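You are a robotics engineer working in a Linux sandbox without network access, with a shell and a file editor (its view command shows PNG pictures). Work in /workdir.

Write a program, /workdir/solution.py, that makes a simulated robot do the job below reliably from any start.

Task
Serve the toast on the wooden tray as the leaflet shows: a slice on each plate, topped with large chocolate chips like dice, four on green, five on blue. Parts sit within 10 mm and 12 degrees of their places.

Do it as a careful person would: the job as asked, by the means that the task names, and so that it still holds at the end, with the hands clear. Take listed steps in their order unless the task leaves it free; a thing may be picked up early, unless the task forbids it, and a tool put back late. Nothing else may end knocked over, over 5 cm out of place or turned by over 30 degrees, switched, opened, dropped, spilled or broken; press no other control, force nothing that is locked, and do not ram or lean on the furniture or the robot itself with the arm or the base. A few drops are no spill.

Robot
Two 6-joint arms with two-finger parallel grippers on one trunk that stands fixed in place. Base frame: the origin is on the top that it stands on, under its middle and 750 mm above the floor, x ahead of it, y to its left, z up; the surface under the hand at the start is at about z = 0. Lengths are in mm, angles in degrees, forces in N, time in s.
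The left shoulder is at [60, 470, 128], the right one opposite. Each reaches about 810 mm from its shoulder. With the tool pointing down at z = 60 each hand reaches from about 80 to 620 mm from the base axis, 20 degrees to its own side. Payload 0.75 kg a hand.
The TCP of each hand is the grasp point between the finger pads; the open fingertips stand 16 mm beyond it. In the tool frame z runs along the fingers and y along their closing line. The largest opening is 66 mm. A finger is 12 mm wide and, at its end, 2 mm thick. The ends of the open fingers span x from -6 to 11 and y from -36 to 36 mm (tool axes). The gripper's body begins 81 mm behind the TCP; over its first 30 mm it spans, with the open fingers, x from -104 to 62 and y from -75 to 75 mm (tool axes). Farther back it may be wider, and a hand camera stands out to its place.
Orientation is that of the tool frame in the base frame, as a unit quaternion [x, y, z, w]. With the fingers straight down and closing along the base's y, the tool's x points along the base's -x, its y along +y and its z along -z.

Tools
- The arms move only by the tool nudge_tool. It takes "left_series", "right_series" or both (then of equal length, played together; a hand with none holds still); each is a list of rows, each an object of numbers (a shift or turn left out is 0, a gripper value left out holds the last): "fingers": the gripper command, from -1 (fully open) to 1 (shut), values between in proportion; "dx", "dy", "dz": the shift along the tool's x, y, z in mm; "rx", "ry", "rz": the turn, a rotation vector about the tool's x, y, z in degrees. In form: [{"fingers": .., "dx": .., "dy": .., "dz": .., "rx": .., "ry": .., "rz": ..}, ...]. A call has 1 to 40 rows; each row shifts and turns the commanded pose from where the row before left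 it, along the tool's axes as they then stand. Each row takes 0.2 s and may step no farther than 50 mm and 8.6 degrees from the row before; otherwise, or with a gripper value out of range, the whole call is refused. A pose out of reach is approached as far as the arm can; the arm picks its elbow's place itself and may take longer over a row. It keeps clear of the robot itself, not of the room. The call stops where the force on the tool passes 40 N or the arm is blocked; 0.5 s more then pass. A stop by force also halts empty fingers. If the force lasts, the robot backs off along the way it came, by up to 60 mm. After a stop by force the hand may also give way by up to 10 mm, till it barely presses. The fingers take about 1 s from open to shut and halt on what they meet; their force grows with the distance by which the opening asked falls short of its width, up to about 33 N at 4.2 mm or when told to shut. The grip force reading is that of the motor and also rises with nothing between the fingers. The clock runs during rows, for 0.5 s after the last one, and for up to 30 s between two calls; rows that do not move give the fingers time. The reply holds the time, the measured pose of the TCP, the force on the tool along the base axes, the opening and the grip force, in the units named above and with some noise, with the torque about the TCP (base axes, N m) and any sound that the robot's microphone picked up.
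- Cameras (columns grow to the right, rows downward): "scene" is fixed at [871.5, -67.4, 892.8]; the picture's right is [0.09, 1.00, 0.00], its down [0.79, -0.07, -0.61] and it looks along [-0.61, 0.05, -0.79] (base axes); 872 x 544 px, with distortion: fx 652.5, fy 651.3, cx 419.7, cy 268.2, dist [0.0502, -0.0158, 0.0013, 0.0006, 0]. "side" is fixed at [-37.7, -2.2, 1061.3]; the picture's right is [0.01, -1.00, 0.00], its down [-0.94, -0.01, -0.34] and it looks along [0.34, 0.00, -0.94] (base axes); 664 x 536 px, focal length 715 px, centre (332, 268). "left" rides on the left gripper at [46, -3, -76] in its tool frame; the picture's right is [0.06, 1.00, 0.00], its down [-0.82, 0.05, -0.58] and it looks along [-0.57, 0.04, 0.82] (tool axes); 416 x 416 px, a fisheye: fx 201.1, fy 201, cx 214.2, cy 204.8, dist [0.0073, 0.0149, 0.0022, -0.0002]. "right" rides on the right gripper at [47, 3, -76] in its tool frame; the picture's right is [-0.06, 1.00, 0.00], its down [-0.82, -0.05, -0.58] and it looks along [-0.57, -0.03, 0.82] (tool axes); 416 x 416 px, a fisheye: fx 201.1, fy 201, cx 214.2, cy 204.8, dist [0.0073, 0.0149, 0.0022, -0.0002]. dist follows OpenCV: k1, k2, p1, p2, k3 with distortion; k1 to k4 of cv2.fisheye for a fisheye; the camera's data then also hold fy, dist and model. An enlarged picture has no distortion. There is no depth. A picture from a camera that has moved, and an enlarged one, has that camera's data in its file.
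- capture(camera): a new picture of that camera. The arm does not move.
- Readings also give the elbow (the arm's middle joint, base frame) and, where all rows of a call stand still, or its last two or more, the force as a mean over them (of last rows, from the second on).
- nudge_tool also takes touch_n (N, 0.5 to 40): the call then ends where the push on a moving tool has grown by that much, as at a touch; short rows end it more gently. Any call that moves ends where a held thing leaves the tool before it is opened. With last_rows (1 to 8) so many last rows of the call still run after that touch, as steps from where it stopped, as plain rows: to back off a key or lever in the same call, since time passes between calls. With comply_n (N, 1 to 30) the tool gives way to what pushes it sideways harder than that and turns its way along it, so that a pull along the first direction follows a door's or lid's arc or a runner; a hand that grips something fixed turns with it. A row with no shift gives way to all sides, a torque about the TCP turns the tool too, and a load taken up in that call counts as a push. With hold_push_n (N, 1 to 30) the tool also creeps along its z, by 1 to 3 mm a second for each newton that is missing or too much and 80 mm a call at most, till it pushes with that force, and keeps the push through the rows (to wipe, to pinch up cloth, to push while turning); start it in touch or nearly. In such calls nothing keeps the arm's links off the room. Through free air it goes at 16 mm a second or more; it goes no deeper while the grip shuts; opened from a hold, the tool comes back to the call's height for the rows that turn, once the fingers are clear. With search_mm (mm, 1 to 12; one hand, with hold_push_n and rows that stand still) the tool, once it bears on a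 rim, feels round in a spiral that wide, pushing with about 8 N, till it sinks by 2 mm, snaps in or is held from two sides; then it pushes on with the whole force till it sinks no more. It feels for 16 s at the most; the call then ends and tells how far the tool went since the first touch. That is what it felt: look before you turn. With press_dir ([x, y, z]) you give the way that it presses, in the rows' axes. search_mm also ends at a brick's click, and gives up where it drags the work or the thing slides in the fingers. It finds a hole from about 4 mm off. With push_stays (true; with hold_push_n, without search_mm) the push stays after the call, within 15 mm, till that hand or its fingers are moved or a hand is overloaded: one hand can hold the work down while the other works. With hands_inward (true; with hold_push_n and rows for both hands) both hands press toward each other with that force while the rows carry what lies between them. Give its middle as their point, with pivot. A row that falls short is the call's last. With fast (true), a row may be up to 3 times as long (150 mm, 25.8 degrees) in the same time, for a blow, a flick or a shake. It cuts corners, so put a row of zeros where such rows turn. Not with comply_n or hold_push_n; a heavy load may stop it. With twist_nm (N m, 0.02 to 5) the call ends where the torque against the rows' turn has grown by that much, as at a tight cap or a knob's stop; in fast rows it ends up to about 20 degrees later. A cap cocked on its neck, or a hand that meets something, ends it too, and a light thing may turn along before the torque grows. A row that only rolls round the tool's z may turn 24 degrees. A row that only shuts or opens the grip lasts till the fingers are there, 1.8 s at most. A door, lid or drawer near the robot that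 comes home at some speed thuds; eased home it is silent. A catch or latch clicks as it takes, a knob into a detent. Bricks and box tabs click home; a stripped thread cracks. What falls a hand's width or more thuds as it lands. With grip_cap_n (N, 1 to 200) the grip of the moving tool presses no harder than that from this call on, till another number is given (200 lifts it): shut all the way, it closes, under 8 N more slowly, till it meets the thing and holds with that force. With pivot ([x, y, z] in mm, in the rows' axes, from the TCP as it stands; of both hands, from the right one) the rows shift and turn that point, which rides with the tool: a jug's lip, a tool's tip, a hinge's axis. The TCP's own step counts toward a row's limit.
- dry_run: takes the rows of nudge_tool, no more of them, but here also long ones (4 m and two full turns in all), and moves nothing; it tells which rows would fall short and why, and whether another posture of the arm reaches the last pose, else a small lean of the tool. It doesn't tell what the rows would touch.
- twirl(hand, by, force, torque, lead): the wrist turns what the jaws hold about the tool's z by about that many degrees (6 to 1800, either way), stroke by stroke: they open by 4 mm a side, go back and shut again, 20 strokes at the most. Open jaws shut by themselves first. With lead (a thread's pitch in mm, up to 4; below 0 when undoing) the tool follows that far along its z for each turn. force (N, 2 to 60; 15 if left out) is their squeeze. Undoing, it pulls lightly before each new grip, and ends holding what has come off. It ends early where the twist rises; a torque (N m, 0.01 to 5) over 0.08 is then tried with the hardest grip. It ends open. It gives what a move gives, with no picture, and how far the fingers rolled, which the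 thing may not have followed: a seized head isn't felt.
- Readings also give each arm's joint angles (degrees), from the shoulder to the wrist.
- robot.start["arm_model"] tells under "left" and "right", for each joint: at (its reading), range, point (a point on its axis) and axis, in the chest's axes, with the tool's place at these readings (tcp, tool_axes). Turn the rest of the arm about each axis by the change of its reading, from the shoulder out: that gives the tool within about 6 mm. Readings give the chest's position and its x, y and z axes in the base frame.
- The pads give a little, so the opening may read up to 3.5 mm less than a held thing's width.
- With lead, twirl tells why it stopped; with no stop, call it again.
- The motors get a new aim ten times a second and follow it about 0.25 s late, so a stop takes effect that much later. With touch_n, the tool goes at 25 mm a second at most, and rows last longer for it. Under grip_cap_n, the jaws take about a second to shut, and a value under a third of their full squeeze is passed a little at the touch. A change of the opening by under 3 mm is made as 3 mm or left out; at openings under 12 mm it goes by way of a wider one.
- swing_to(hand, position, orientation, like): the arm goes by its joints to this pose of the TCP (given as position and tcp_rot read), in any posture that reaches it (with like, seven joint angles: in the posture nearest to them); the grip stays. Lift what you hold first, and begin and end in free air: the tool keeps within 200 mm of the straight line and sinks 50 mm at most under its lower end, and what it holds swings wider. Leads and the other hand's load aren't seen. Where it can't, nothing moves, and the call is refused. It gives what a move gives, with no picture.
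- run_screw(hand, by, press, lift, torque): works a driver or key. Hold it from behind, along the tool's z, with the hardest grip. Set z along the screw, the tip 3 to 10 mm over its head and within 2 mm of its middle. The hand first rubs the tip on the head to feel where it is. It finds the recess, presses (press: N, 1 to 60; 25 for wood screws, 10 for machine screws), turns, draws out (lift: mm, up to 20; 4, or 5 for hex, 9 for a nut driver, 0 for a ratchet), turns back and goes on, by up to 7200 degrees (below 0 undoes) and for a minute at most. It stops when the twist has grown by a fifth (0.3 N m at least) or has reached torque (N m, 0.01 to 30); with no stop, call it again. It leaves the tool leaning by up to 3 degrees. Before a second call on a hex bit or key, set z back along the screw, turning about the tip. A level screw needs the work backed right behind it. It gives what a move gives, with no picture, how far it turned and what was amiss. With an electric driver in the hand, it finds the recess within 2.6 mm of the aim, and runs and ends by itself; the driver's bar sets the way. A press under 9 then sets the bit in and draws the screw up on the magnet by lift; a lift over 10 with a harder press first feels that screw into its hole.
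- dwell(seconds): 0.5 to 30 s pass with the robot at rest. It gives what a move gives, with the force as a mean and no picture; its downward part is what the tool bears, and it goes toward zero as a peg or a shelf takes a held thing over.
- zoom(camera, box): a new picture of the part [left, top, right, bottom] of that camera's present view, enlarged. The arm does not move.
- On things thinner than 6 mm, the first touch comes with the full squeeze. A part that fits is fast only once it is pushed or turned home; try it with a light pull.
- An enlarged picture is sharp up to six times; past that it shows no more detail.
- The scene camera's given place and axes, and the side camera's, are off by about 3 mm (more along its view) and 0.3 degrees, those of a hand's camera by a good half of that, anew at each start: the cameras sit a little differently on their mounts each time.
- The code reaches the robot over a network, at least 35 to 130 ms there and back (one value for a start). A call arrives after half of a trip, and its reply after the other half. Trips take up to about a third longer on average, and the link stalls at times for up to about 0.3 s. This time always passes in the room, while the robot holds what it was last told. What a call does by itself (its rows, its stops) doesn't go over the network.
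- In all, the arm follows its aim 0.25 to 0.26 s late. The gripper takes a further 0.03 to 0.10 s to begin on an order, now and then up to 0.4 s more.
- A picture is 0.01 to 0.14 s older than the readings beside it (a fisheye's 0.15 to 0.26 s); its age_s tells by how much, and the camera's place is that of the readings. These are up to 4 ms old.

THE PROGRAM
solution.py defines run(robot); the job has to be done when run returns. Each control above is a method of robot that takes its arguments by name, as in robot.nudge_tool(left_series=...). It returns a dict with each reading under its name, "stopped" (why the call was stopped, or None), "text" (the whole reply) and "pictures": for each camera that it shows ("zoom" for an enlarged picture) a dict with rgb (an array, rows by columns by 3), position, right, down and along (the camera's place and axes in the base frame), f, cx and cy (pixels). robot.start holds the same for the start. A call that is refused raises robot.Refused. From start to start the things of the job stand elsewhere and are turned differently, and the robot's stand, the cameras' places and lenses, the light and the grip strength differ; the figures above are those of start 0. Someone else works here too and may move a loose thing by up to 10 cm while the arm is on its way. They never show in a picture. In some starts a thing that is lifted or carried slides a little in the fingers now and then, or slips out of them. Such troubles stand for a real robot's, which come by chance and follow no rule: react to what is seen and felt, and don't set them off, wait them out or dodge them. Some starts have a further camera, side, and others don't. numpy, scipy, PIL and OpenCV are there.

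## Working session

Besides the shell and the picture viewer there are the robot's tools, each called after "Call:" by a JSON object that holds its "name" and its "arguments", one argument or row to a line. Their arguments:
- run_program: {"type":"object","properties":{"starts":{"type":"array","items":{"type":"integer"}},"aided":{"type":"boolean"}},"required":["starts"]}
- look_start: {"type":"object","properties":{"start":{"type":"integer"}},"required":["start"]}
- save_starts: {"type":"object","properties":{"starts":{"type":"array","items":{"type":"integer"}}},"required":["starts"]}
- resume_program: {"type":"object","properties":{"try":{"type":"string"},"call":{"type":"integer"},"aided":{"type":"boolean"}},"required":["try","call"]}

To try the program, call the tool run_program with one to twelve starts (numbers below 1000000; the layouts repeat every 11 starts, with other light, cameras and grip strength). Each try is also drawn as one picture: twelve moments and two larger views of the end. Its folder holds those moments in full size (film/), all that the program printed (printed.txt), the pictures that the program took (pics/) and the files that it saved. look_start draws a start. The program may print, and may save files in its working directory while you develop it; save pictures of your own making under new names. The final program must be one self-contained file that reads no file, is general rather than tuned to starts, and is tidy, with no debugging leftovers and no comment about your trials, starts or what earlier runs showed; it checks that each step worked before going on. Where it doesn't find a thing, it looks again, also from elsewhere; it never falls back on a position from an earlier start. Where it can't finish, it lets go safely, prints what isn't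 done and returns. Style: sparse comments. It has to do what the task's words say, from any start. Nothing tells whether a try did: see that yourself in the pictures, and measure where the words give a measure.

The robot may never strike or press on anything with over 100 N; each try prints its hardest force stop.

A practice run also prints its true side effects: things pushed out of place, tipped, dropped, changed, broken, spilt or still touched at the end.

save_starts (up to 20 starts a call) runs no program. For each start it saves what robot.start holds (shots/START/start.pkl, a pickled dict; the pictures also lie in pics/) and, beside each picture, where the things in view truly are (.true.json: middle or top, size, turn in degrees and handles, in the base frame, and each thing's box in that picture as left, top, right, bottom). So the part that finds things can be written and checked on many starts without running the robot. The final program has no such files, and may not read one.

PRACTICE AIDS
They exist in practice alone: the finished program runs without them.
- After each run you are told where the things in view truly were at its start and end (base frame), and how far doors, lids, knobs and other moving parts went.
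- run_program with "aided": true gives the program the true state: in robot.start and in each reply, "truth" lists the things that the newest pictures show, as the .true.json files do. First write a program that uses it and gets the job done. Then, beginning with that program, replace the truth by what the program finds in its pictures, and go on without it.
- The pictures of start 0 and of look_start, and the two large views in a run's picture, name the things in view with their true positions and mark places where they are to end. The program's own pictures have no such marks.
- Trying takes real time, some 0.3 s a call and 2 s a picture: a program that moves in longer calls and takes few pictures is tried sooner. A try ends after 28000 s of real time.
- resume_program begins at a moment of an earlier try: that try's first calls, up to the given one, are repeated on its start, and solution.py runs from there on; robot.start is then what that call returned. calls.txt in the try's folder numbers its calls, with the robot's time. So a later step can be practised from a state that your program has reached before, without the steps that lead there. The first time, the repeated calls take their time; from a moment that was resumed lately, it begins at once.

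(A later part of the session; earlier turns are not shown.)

View /workdir/pics/m_scene0.png

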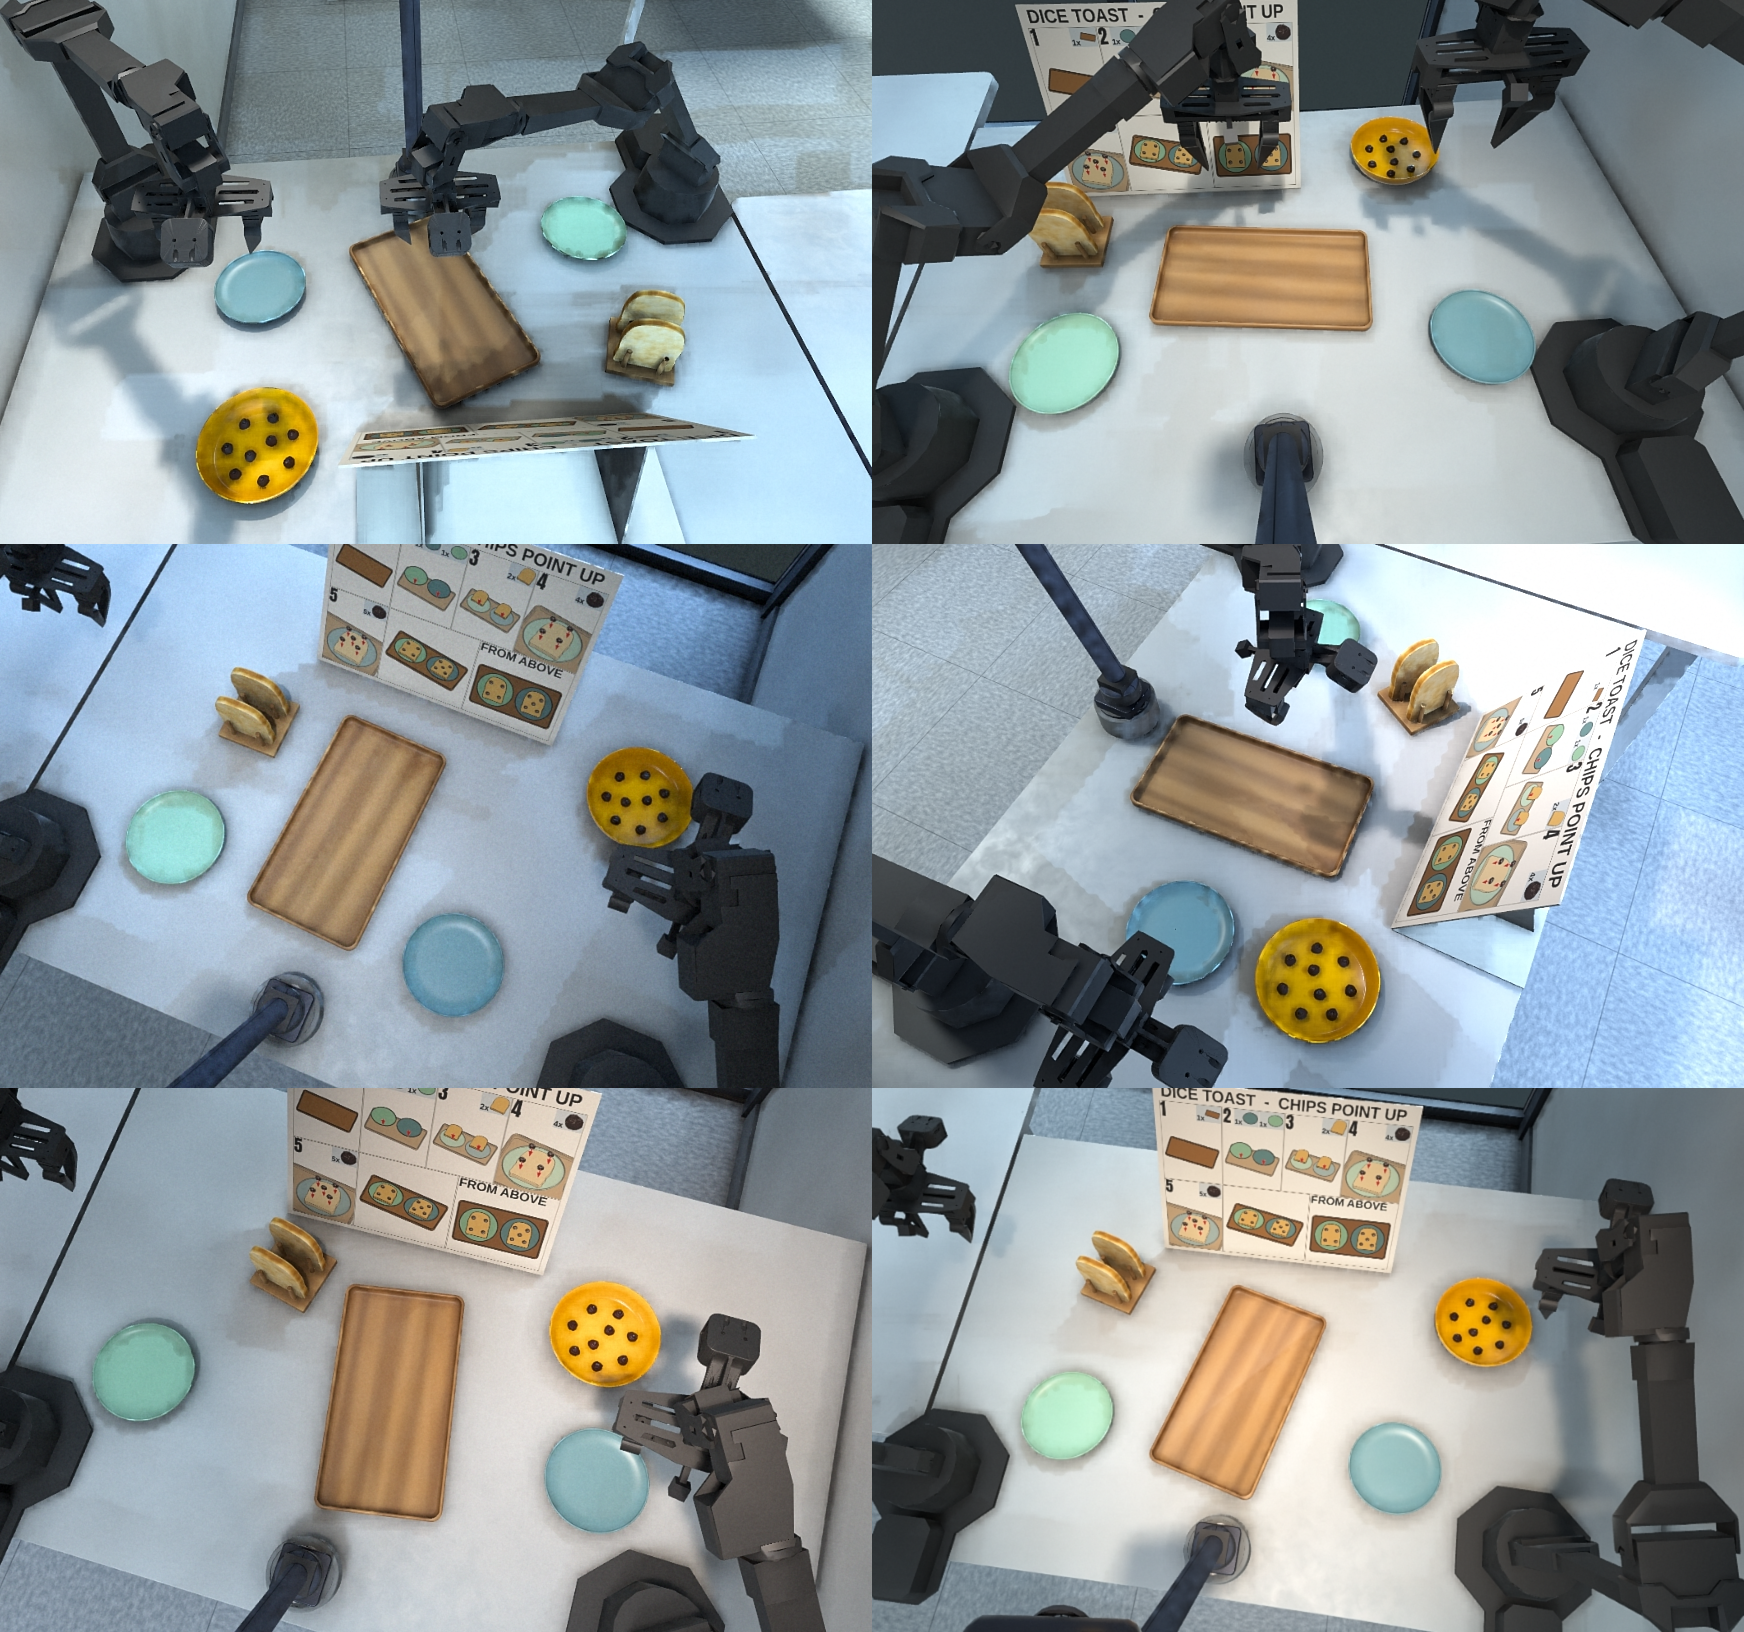

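View /workdir/pics/m_side0.png

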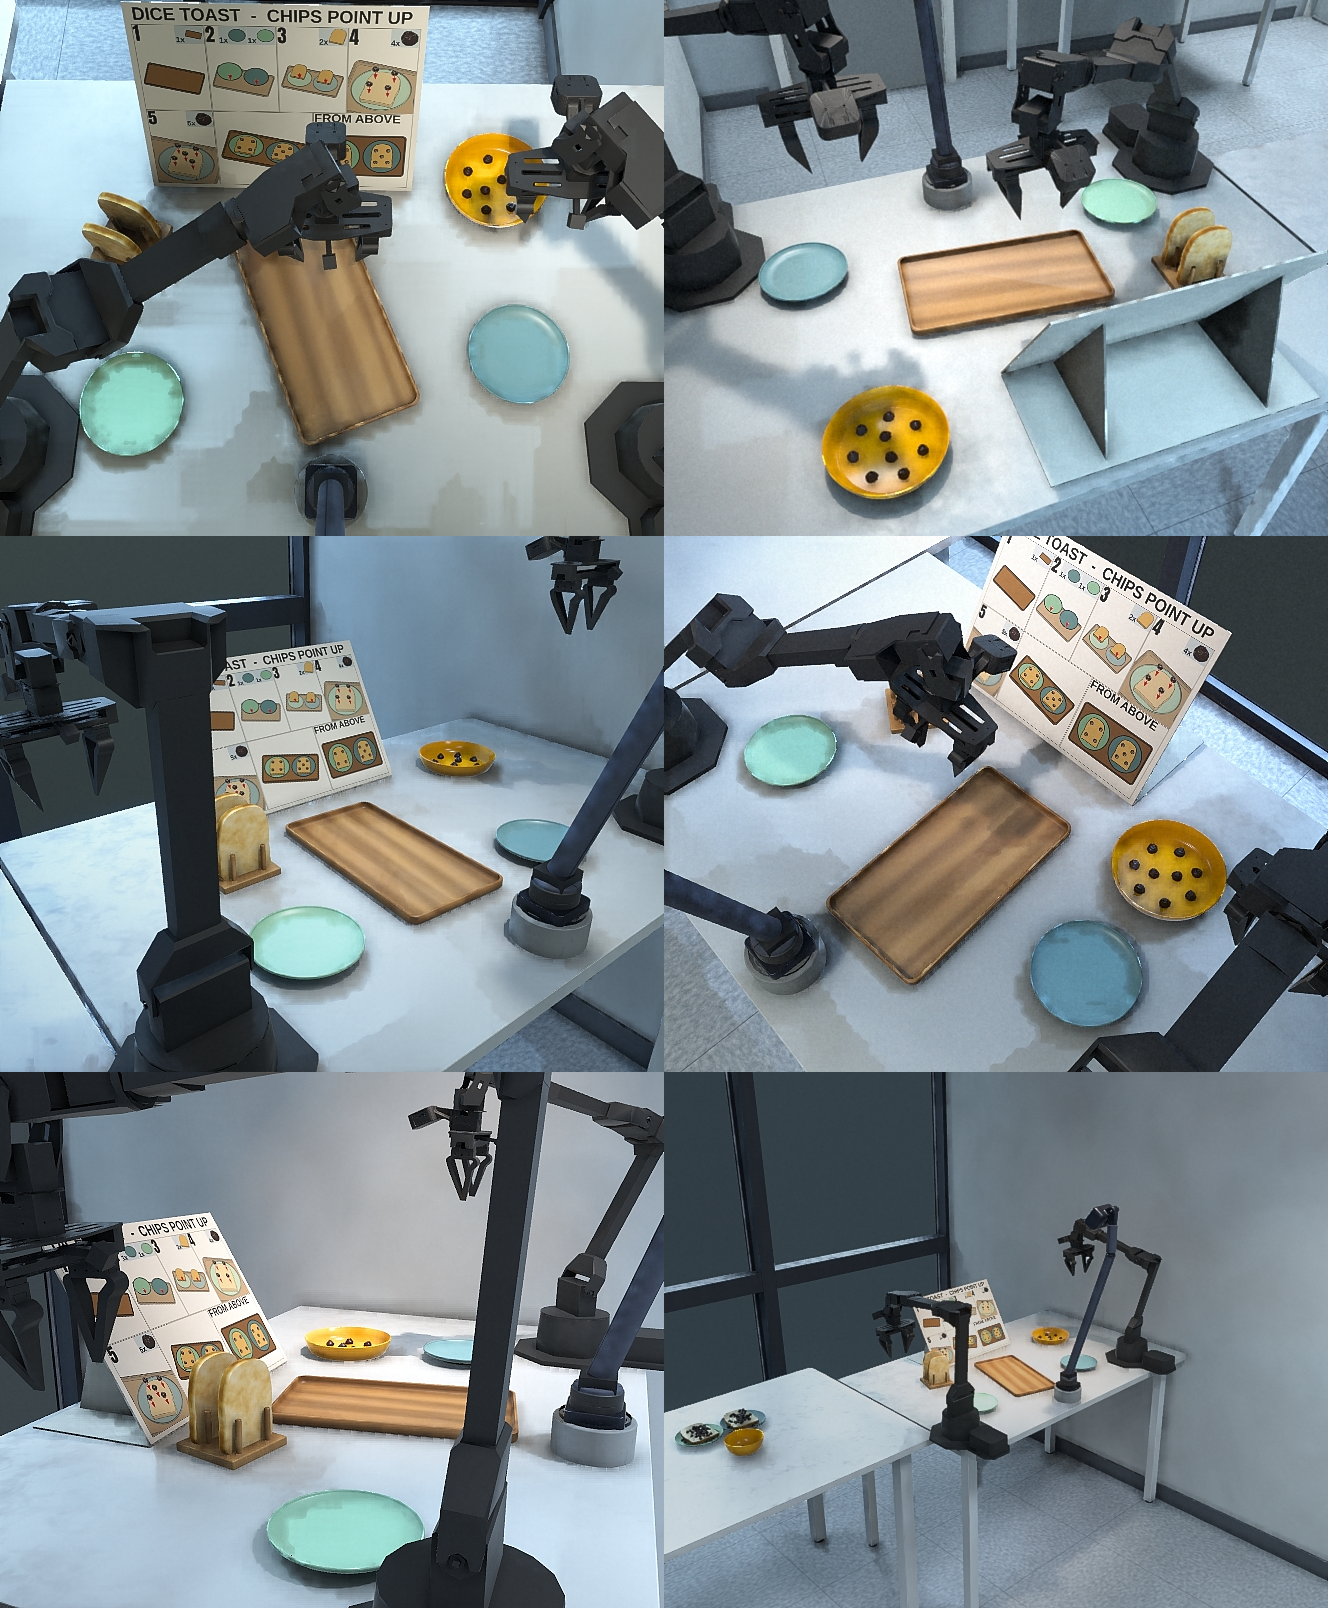

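```bash
cd /workdir; cat > solution.py <<'E'
import numpy as np
def run(robot):
    print(robot.start.keys())
    print(robot.start.get('truth'))
    print([a for a in dir(robot) if not a.startswith('_')])
    for box in ([280,0,460,160],[285,0,375,80],[365,0,455,80],[285,75,375,155],[365,90,455,170],[390,110,510,190], [460,30,560,110],[460,120,560,200]):
        pass
    for box in ([280,0,560,200],[285,5,385,90],[365,5,465,90],[440,5,540,90],[285,80,385,165],[345,90,445,175],[430,100,530,185]):
        r=robot.zoom(camera='scene',box=box)
        p=r['pictures']['zoom']
        print({k:(v if k!='rgb' else v.shape) for k,v in p.items()}, r['time_s'] if 'time_s' in r else r.keys())
    print(r['text'])
E
```

```text
(no output)
```

Call:
{"name": "run_program", "arguments": {
  "starts": [5],
  "aided": true
}}

```text
start 5: the program ran to its end; ended at 1 s after 7 calls; force stops 0; side effects: none; picture: runs/002_start5/film.png
truly, at the start (base frame, mm): wooden tray middle [269.0, 9.0, 9.0], turned -15.0 degrees; green plate middle [179.0, 287.0, 10.0], turned -48.0 degrees; toast slice middle [413.0, 270.0, 67.0], turned -106.0 degrees; large chocolate chip middle [448.0, -435.0, 10.0], turned -90.0 degrees; large chocolate chip middle [481.0, -411.0, 10.0], turned -43.0 degrees; large chocolate chip middle [482.0, -370.0, 10.0], turned 4.0 degrees; large chocolate chip middle [451.0, -344.0, 10.0], turned 51.0 degrees; blue plate middle [166.0, -261.0, 10.0], turned 12.0 degrees; toast slice middle [463.0, 256.0, 67.0], turned -106.0 degrees; large chocolate chip middle [411.0, -351.0, 10.0], turned 98.0 degrees; large chocolate chip middle [392.0, -387.0, 10.0], turned 145.0 degrees; large chocolate chip middle [408.0, -424.0, 10.0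], turned -168.0 degrees; large chocolate chip middle [452.0, -400.0, 10.0], turned -121.0 degrees; large chocolate chip middle [425.0, -379.0, 10.0], turned -74.0 degrees; wooden toast stand middle [438.0, 263.0, 28.0], turned -106.0 degrees; wide yellow dish middle [439.0, -389.0, 16.0], turned -90.0 degrees
truly, at the end (base frame, mm): wooden tray middle [269.0, 9.0, 9.0], turned -15.0 degrees; green plate middle [179.0, 287.0, 10.0], turned -48.0 degrees; toast slice middle [413.0, 270.0, 67.0], turned -106.0 degrees; large chocolate chip middle [448.0, -435.0, 10.0], turned -90.0 degrees; large chocolate chip middle [481.0, -411.0, 10.0], turned -43.0 degrees; large chocolate chip middle [482.0, -370.0, 10.0], turned 4.0 degrees; large chocolate chip middle [451.0, -344.0, 10.0], turned 51.0 degrees; blue plate middle [166.0, -261.0, 10.0], turned 12.0 degrees; toast slice middle [463.0, 256.0, 67.0], turned -106.0 degrees; large chocolate chip middle [411.0, -351.0, 10.0], turned 98.0 degrees; large chocolate chip middle [392.0, -387.0, 10.0], turned 145.0 degrees; large chocolate chip middle [408.0, -424.0, 10.0], turned -168.0 degrees; large chocolate chip middle [452.0, -400.0, 10.0], turned -121.0 degrees; large chocolate chip middle [425.0, -379.0, 10.0], turned -74.0 degrees; wooden toast stand middle [438.0, 263.0, 28.0], turned -106.0 degrees; wide yellow dish middle [439.0, -389.0, 16.0], turned -90.0 degrees
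rray([ 0.1418, -0.9899,  0.    ]), 'down': array([-0.9303, -0.1332, -0.3417]), 'along': array([ 0.3383,  0.0484, -0.9398]), 'f': 1805.2, 'cx': 435.3, 'cy': 731.9, 'age_s': 0.128, 'rgb': (545, 872, 3)} dict_keys(['stopped', 'text', '2.74 times; it has an f, cx and cy of its own', 'truth', 'pictures'])
{'position': array([ -50.9, -126.1, 1088.3]), 'right': array([ 0.1418, -0.9899,  0.    ]), 'down': array([-0.9303, -0.1332, -0.3417]), 'along': array([ 0.3383,  0.0484, -0.9398]), 'f': 4255.2, 'cx': 980.9, 'cy': 1693.6, 'age_s': 0.124, 'rgb': (545, 872, 3)} dict_keys(['stopped', 'text', '6.46 times; it has an f, cx and cy of its own', 'truth', 'pictures'])
{'position': array([ -50.9, -126.1, 1088.3]), 'right': array([ 0.1418, -0.9899,  0.    ]), 'down': array([-0.9303, -0.1332, -0.3417]), 'along': array([ 0.3383,  0.0484, -0.9398]), 'f': 4267.7, 'cx': 466.4, 'cy': 1698.6, 'age_s': 0.117, 'rgb': (545, 872, 3)} dict_keys(['stopped', 'text', '6.48 times; it has an f, cx and cy of its own', 'truth', 'pictures'])
{'position': array([ -50.9, -126.1, 1088.3]), 'right': array([ 0.1418, -0.9899,  0.    ]), 'down': array([-0.9303, -0.1332, -0.3417]), 'along': array([ 0.3383,  0.0484, -0.9398]), 'f': 4255.2, 'cx': -16.0, 'cy': 1693.6, 'age_s': 0.114, 'rgb': (545, 872, 3)} dict_keys(['stopped', 'text', '6.46 times; it has an f, cx and cy of its own', 'truth', 'pictures'])
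{'position': array([ -50.9, -126.1, 1088.3]), 'right': array([ 0.1418, -0.9899,  0.    ]), 'down': array([-0.9303, -0.1332, -0.3417]), 'along': array([ 0.3383,  0.0484, -0.9398]), 'f': 4230.6, 'cx': 978.8, 'cy': 1207.7, 'age_s': 0.11, 'rgb': (545, 872, 3)} dict_keys(['stopped', 'text', '6.42 times; it has an f, cx and cy of its own', 'truth', 'pictures'])
{'position': array([ -50.9, -126.1, 1088.3]), 'right': array([ 0.1418, -0.9899,  0.    ]), 'down': array([-0.9303, -0.1332, -0.3417]), 'along': array([ 0.3383,  0.0484, -0.9398]), 'f': 4230.6, 'cx': 594.3, 'cy': 1144.1, 'age_s': 0.107, 'rgb': (545, 872, 3)} dict_keys(['stopped', 'text', '6.42 times; it has an f, cx and cy of its own', 'truth', 'pictures'])
{'position': array([ -50.9, -126.1, 1088.3]), 'right': array([ 0.1418, -0.9899,  0.    ]), 'down': array([-0.9303, -0.1332, -0.3417]), 'along': array([ 0.3383,  0.0484, -0.9398]), 'f': 4226.5, 'cx': 49.9, 'cy': 1078.8, 'age_s': 0.123, 'rgb': (545, 872, 3)} dict_keys(['stopped', 'text', '6.42 times; it has an f, cx and cy of its own', 'truth', 'pictures'])
6.42 times; it has an f, cx and cy of its own
```

```bash
cd /workdir; ls -R runs/002_start5; head -c 5000 runs/002_start5/printed.txt; cat runs/002_start5/calls.txt
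```

```text
runs/002_start5:
calls.txt
film
film.png
pics
printed.txt
solution.py

runs/002_start5/film:
00_0s.png
01_0s.png
02_0s.png
03_0s.png
04_0s.png
05_0s.png
06_1s.png
07_1s.png
08_1s.png
09_1s.png
10_1s.png
11_1s.png

runs/002_start5/pics:
000_left.json
000_left.png
000_right.json
000_right.png
000_scene.json
000_scene.png
000_side.json
000_side.png
001_zoom.json
001_zoom.png
002_zoom.json
002_zoom.png
003_zoom.json
003_zoom.png
004_zoom.json
004_zoom.png
005_zoom.json
005_zoom.png
006_zoom.json
006_zoom.png
007_zoom.json
007_zoom.png
dict_keys(['stopped', 'text', 'time_s', 'left_position', 'left_tcp_rot', 'left_wrist_force', 'left_ft_torque', 'left_opening', 'left_gripper_force', 'left_joint angles', 'left_elbow', 'right_position', 'right_tcp_rot', 'right_wrist_force', 'right_ft_torque', 'right_opening', 'right_gripper_force', 'right_joint angles', 'right_elbow', 'chest position', 'chest axes', 'truth', 'pictures', 'arm_model'])
[{'name': 'wooden tray', 'centre': [269.0, 9.0, 9.0], 'size': [345.0, 185.0, 17.0], 'yaw': -15.0, 'tilt': 0, 'foot_top_z': [0.0, 17.0]}, {'name': 'green plate', 'centre': [179.0, 287.0, 10.0], 'size': [150.0, 150.0, 19.0], 'yaw': -48.0, 'tilt': 0, 'foot_top_z': [0.0, 19.0]}, {'name': 'toast slice', 'centre': [413.0, 270.0, 67.0], 'size': [86.0, 110.0, 12.0], 'yaw': -106.0, 'tilt': 90, 'foot_top_z': [12.0, 122.0]}, {'name': 'large chocolate chip', 'centre': [448.0, -435.0, 10.0], 'size': [17.0, 16.0, 11.0], 'yaw': -90.0, 'tilt': 0, 'foot_top_z': [4.0, 15.0]}, {'name': 'large chocolate chip', 'centre': [481.0, -411.0, 10.0], 'size': [17.0, 16.0, 11.0], 'yaw': -43.0, 'tilt': 0, 'foot_top_z': [4.0, 15.0]}, {'name': 'large chocolate chip', 'centre': [482.0, -370.0, 10.0], 'size': [17.0, 16.0, 11.0], 'yaw': 4.0, 'tilt': 0, 'foot_top_z': [4.0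, 15.0]}, {'name': 'large chocolate chip', 'centre': [451.0, -344.0, 10.0], 'size': [17.0, 16.0, 11.0], 'yaw': 51.0, 'tilt': 0, 'foot_top_z': [4.0, 15.0]}, {'name': 'blue plate', 'centre': [166.0, -261.0, 10.0], 'size': [150.0, 150.0, 19.0], 'yaw': 12.0, 'tilt': 0, 'foot_top_z': [0.0, 19.0]}, {'name': 'toast slice', 'centre': [463.0, 256.0, 67.0], 'size': [86.0, 110.0, 12.0], 'yaw': -106.0, 'tilt': 90, 'foot_top_z': [12.0, 122.0]}, {'name': 'large chocolate chip', 'centre': [411.0, -351.0, 10.0], 'size': [17.0, 16.0, 11.0], 'yaw': 98.0, 'tilt': 0, 'foot_top_z': [4.0, 15.0]}, {'name': 'large chocolate chip', 'centre': [392.0, -387.0, 10.0], 'size': [17.0, 16.0, 11.0], 'yaw': 145.0, 'tilt': 0, 'foot_top_z': [4.0, 15.0]}, {'name': 'large chocolate chip', 'centre': [408.0, -424.0, 10.0], 'size': [17.0, 16.0, 11.0], 'yaw': -168.0, 'tilt': 0, 'foot_top_z': [4.0, 15.0]}, {'name': 'large chocolate chip', 'centre': [452.0, -400.0, 10.0], 'size': [17.0, 16.0, 11.0], 'yaw': -121.0, 'tilt': 0, 'foot_top_z': [4.0, 15.0]}, {'name': 'large chocolate chip', 'centre': [425.0, -379.0, 10.0], 'size': [17.0, 16.0, 11.0], 'yaw': -74.0, 'tilt': 0, 'foot_top_z': [4.0, 15.0]}, {'name': 'wooden toast stand', 'centre': [438.0, 263.0, 28.0], 'size': [100.0, 100.0, 55.0], 'yaw': -106.0, 'tilt': 0, 'foot_top_z': [0.0, 55.0]}, {'name': 'wide yellow dish', 'centre': [439.0, -389.0, 16.0], 'size': [166.0, 162.0, 31.0], 'yaw': -90.0, 'tilt': 0, 'foot_top_z': [0.0, 31.0]}]
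['Refused', 'start']
{'position': array([ -50.9, -126.1, 1088.3]), 'right': array([ 0.1418, -0.9899,  0.    ]), 'down': array([-0.9303, -0.1332, -0.3417]), 'along': array([ 0.3383,  0.0484, -0.9398]), 'f': 1805.2, 'cx': 435.3, 'cy': 731.9, 'age_s': 0.128, 'rgb': (545, 872, 3)} dict_keys(['stopped', 'text', '2.74 times; it has an f, cx and cy of its own', 'truth', 'pictures'])
{'position': array([ -50.9, -126.1, 1088.3]), 'right': array([ 0.1418, -0.9899,  0.    ]), 'down': array([-0.9303, -0.1332, -0.3417]), 'along': array([ 0.3383,  0.0484, -0.9398]), 'f': 4255.2, 'cx': 980.9, 'cy': 1693.6, 'age_s': 0.124, 'rgb': (545, 872, 3)} dict_keys(['stopped', 'text', '6.46 times; it has an f, cx and cy of its own', 'truth', 'pictures'])
{'position': array([ -50.9, -126.1, 1088.3]), 'right': array([ 0.1418, -0.9899,  0.    ]), 'down': array([-0.9303, -0.1332, -0.3417]), 'along': array([ 0.3383,  0.0484, -0.9398]), 'f': 4267.7, 'cx': 466.4, 'cy': 1698.6, 'age_s': 0.117, 'rgb': (545, 872, 3)} dict_keys(['stopped', 'text', '6.48 times; it has an f, cx and cy of its own', 'truth', 'pictures'])
{'position': array([ -50.9, -126.1, 1088.3]), 'right': array([ 0.1418, -0.9899,  0.    ]), 'down': array([-0.9303, -0.1332, -0.3417]), 'along': array([ 0.3383,  0.0484, -0.9398]), 'f': 4255.2, 'cx': -16.0, 'cy': 1693.6, 'age_s': 0.114, 'rgb': (545, 872, 3)} dict_keys(['stopped', 'text', '6.46 times; it has an f, cx and cy of its own', 'truth', 'pictures'])
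{'position': array([ -50.9, -126.1, 1088.3]), 'right': array([ 0.1418, -0.9899,  0.    ]), 'down': array([-0.9303, -0.1332, -0.3417]), 'along': array([ 0.3383,  0.0484, -0.9398]), 'f': 4230.6, 'cx': 978.8, 'cy': 1207.7, 'age_s': 0.11, 'rgb': (545, 872, 3)} dict_keys(['stopped', 'text', '6.42 times; it has an f, cx and cy of its own', 'truth', 'pictures'])
{'position': array([ -50.9, -126.1, 1088.3]), 'right': array([ 0.1418, -0.9899,  0.    ]), 'down': array([-0.9303, -0.1332, -0.3417]), 'along': array([ 0.3383,  0.0484, -0.9398]), 'f': 4230.6, 'cx': 594.3, 'cy': 1144.1, 'age_s': 0.107, 'rgb': (545, 872, 3)} dict_keys(['stopped', 'text', '6.42 times; it has an f, cx and cy of its own', 'truth', 'pictures'])
{'position': array([ -50.9, -126.1, 1088.3]), 'right': array([ 0.1418, -0.9899,  0.    ]), 'down': array([-0.93031 0.1 s zoom
2 0.2 s zoom
3 0.4 s zoom
4 0.5 s zoom
5 0.7 s zoom
6 0.8 s zoom
7 0.9 s zoom
```

View /workdir/runs/002_start5/film.png

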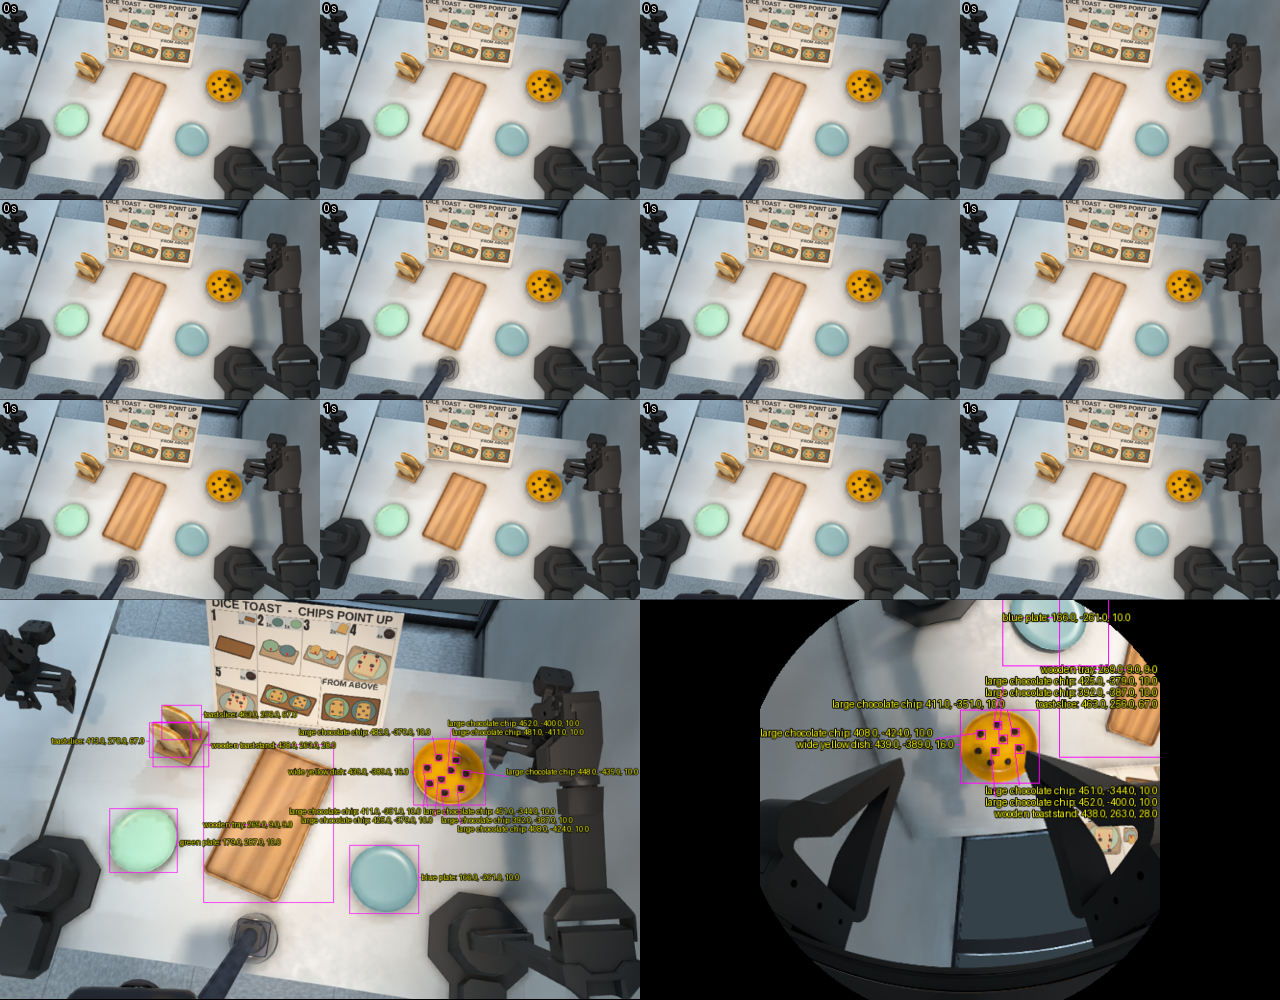

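View /workdir/runs/002_start5/pics/001_zoom.png

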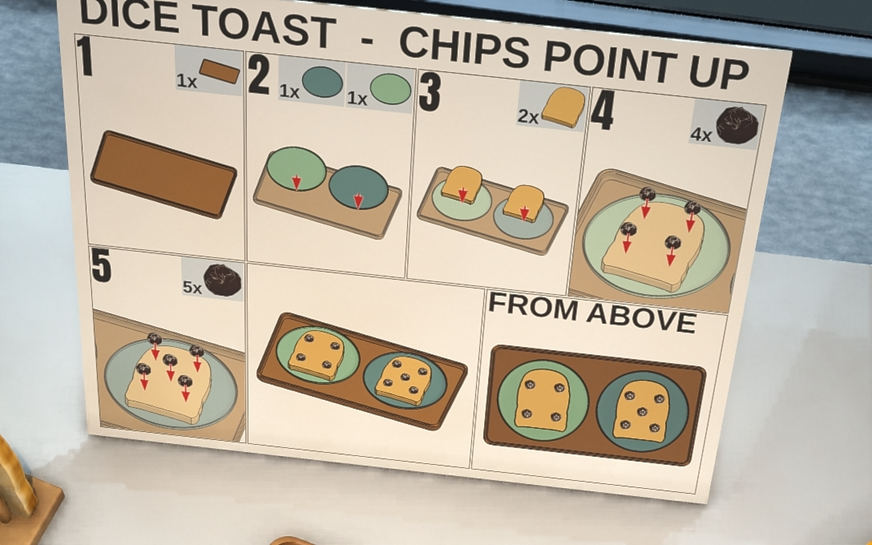

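View /workdir/runs/002_start5/pics/007_zoom.png

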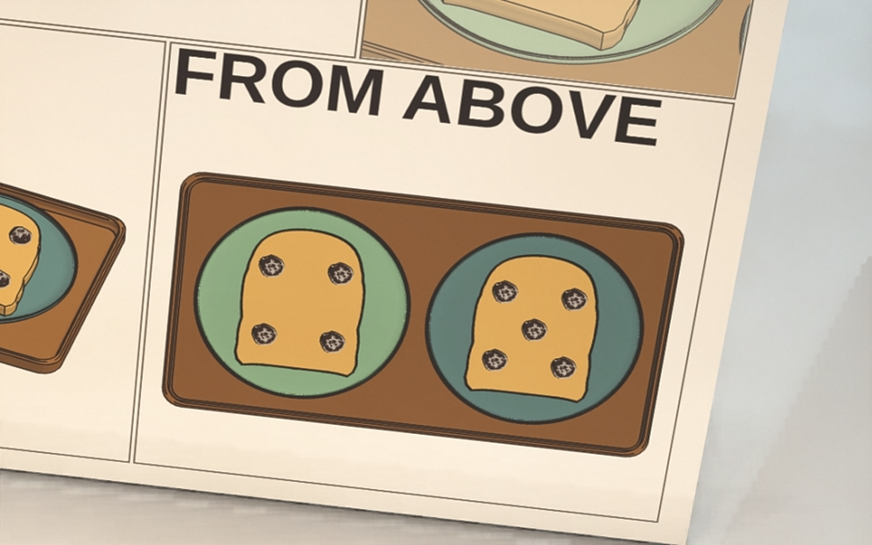

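View /workdir/runs/002_start5/pics/006_zoom.png

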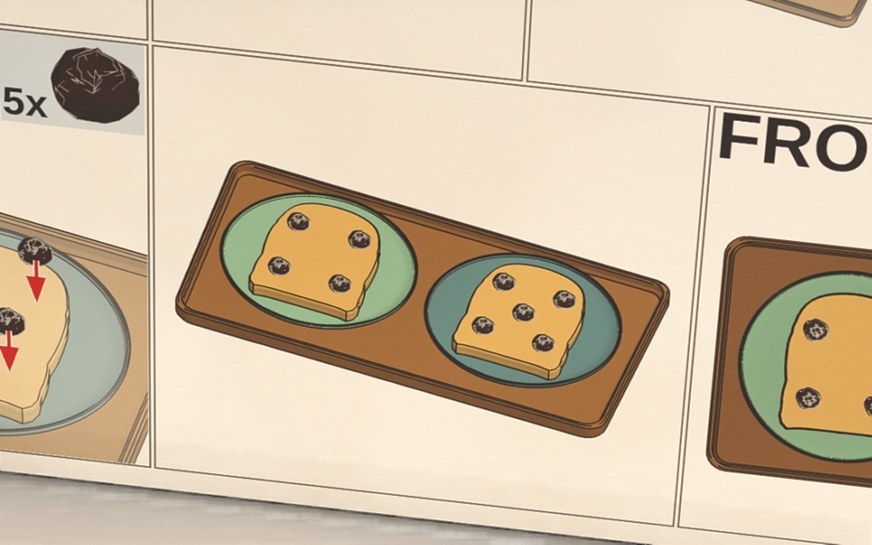

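View /workdir/runs/002_start5/pics/004_zoom.png

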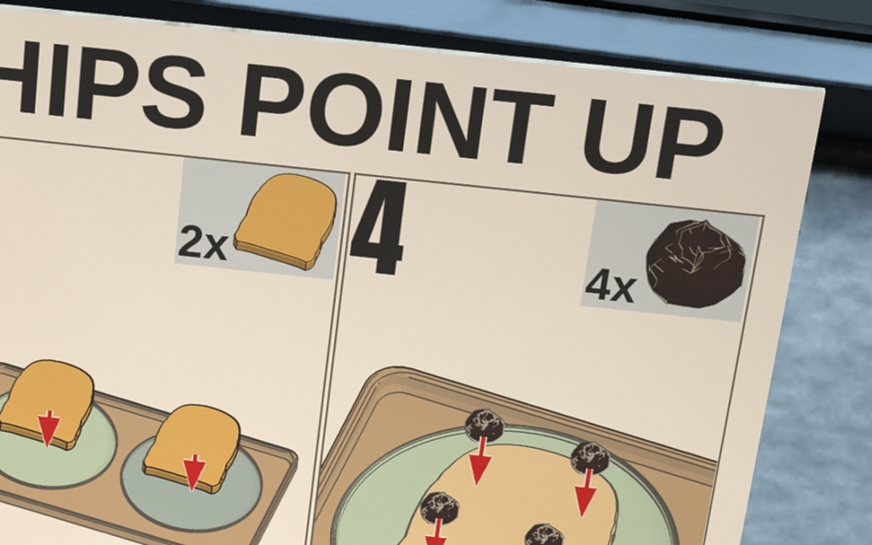

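```bash
cd /workdir; cat > rect.py <<'E'
import cv2, numpy as np
from scipy.optimize import least_squares
im=cv2.imread('runs/002_start5/pics/007_zoom.png')
g=cv2.cvtColor(im,cv2.COLOR_BGR2GRAY).astype(np.float32)
m=(g<190).astype(np.uint8)
n,l=cv2.connectedComponents(m)
mk=(l==l[420,420]).astype(np.uint8)
c=max(cv2.findContours(mk,cv2.RETR_EXTERNAL,cv2.CHAIN_APPROX_NONE)[0],key=len)[:,0].astype(float)
q=np.array([[183,170],[686,224],[647,459],[161,404]],float)
lines=[]
for i in range(4):
    a,b=q[i],q[(i+1)%4]; d=(b-a)/np.linalg.norm(b-a); t=(c-a)@d/np.linalg.norm(b-a); e=np.abs((c-a)@[-d[1],d[0]])
    p=c[(t>.15)&(t<.85)&(e<8)]
    vx,vy,x,y=cv2.fitLine(p.astype(np.float32),cv2.DIST_L2,0,.01,.01).ravel()
    lines.append(np.cross([x,y,1],[x+vx,y+vy,1]))
Q=np.array([(lambda v:v[:2]/v[2])(np.cross(lines[i-1],lines[i])) for i in range(4)],np.float32)
print(Q)
S=4
D=np.array([[-172.5,-92.5],[172.5,-92.5],[172.5,92.5],[-172.5,92.5]],np.float32)
D=D+np.sign(D)*0.4
H=cv2.getPerspectiveTransform(Q,(D+[190,110]).astype(np.float32)*S)
r=cv2.warpPerspective(im,H,(380*S,220*S),flags=cv2.INTER_CUBIC)
cv2.imwrite('pics/plan.png',r)
hsv=cv2.cvtColor(r,cv2.COLOR_BGR2HSV)
def mm(p): return np.array(p)/S-[190,110]
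toast=((hsv[...,0]>12)&(hsv[...,0]<25)&(hsv[...,1]>120)&(hsv[...,2]>180)).astype(np.uint8)
cs,h=cv2.findContours(toast,cv2.RETR_CCOMP,cv2.CHAIN_APPROX_NONE)
for c,hh in zip(cs,h[0]):
    a=cv2.contourArea(c)/S/S
    if a>100:
        M=cv2.moments(c); p=mm(c[:,0])
        print('hole' if hh[3]>=0 else 'toast',round(a),mm([M['m10']/M['m00'],M['m01']/M['m00']]).round(1),p.min(0),p.max(0),(p.min(0)+p.max(0))/2)
pl=((hsv[...,0]>35)&(hsv[...,0]<110)&(hsv[...,1]>30)).astype(np.uint8)
for c in cv2.findContours(pl,cv2.RETR_EXTERNAL,cv2.CHAIN_APPROX_NONE)[0]:
    if cv2.contourArea(c)>10000:
        e=cv2.fitEllipse(c); print('plate',mm(e[0]),np.array(e[1])/S)
E
python3 rect.py
```

```text
[[181.24113 169.07796]
 [687.1182  224.68686]
 [645.033   459.033  ]
 [159.72249 404.31967]]
toast 8017 [81.1  0.2] [ 39.75 -56.5 ] [122.5   51.25] [81.125 -2.625]
hole 268 [57.3 27.2] [48.   17.75] [66.75 36.5 ] [57.375 27.125]
hole 268 [105.3  27.1] [96.  17.5] [114.75  36.5 ] [105.375  27.   ]
hole 267 [81.3  0.1] [72.   -9.25] [90.75  9.5 ] [81.375  0.125]
hole 268 [105.3 -26.9] [ 95.75 -36.5 ] [114.75 -17.5 ] [105.25 -27.  ]
hole 268 [ 57.2 -26.9] [ 48.  -36.5] [ 66.75 -17.5 ] [ 57.375 -27.   ]
toast 8034 [-81.    0.2] [-122.25  -56.5 ] [-39.75  51.25] [-81.     -2.625]
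hole 267 [-56.8  27.2] [-66.    17.75] [-47.25  36.5 ] [-56.625  27.125]
hole 267 [-104.9   27.1] [-114.25   17.75] [-95.25  36.5 ] [-104.75    27.125]
hole 267 [-56.8 -26.8] [-66.25 -36.25] [-47.25 -17.5 ] [-56.75  -26.875]
hole 267 [-104.9  -26.9] [-114.25  -36.25] [-95.5 -17.5] [-104.875  -26.875]
plate [81.13656616  0.15702057] [144.26475525 144.84779358]
plate [-80.8722229    0.13448334] [146.29666138 146.80264282]
```

View /workdir/pics/plan.png

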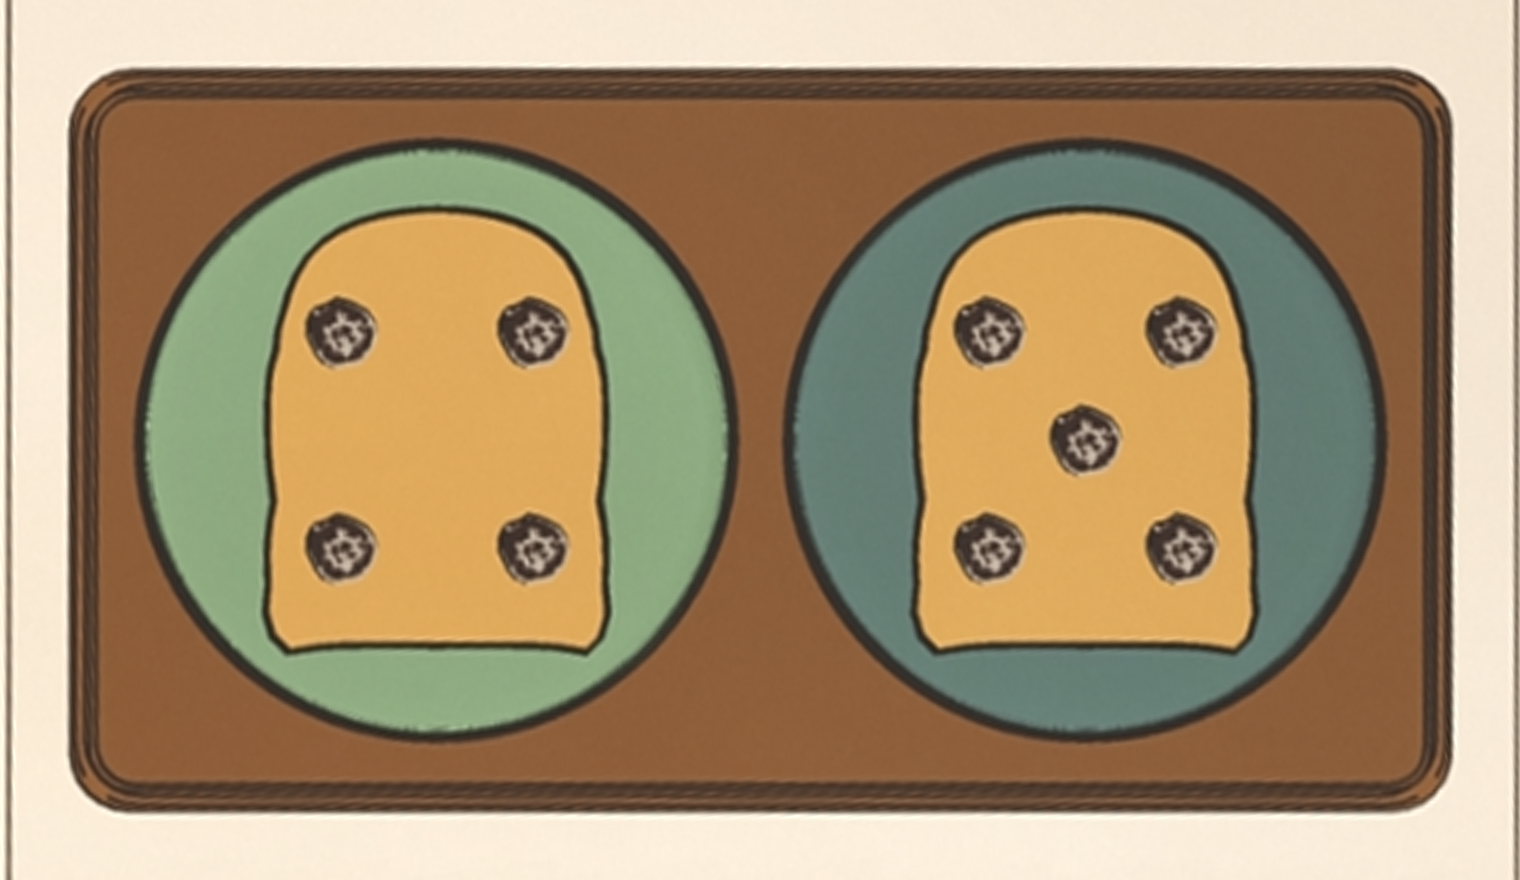

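```bash
cd /workdir
cat > solution.py <<'E'
import numpy as np, cv2, time
def proj(p,P):
    d=np.array(P,float)-p['position']; z=d@p['along']
    return np.array([p['cx']+p['f']*(d@p['right'])/z,p['cy']+p['f']*(d@p['down'])/z]), z
def run(robot):
    T=robot.start['truth']
    for cam in ['side','scene']:
      p=robot.start['pictures'][cam]
      for name,r in [('green plate',85),('wooden toast stand',90),('wide yellow dish',90)]:
        t=[t for t in T if t['name']==name][0]
        c=t['centre']
        if 'stand' in name: c[2]=60
        u,z=proj(p,c); h=r*p['f']/z
        robot.zoom(camera=cam,box=[int(u[0]-h),int(u[1]-h*.8),int(u[0]+h),int(u[1]+h*.8)])
    t=time.time()
    r=robot.nudge_tool(left_series=[{'dz':-20}]*3, right_series=[{'dz':10,'fingers':0}]*3)
    print(time.time()-t, r['text'], r['pictures'].keys(), r.keys())
    t=time.time()
    r=robot.capture(camera='left')
    print(time.time()-t, r['text'], r['pictures'].keys(), r.keys())
    t=time.time()
    r=robot.dwell(seconds=0.5)
    print(time.time()-t, r['text'], r['pictures'].keys(), r.keys())
    t=time.time()
    r=robot.dry_run(left_series=[{'dx':-600}])
    print(time.time()-t, r)
    r=robot.zoom(camera='left',box=[100,100,300,300])
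    print({k:(v if k!='rgb' else v.shape) for k,v in r['pictures']['zoom'].items()})
E
```

```text
(no output)
```

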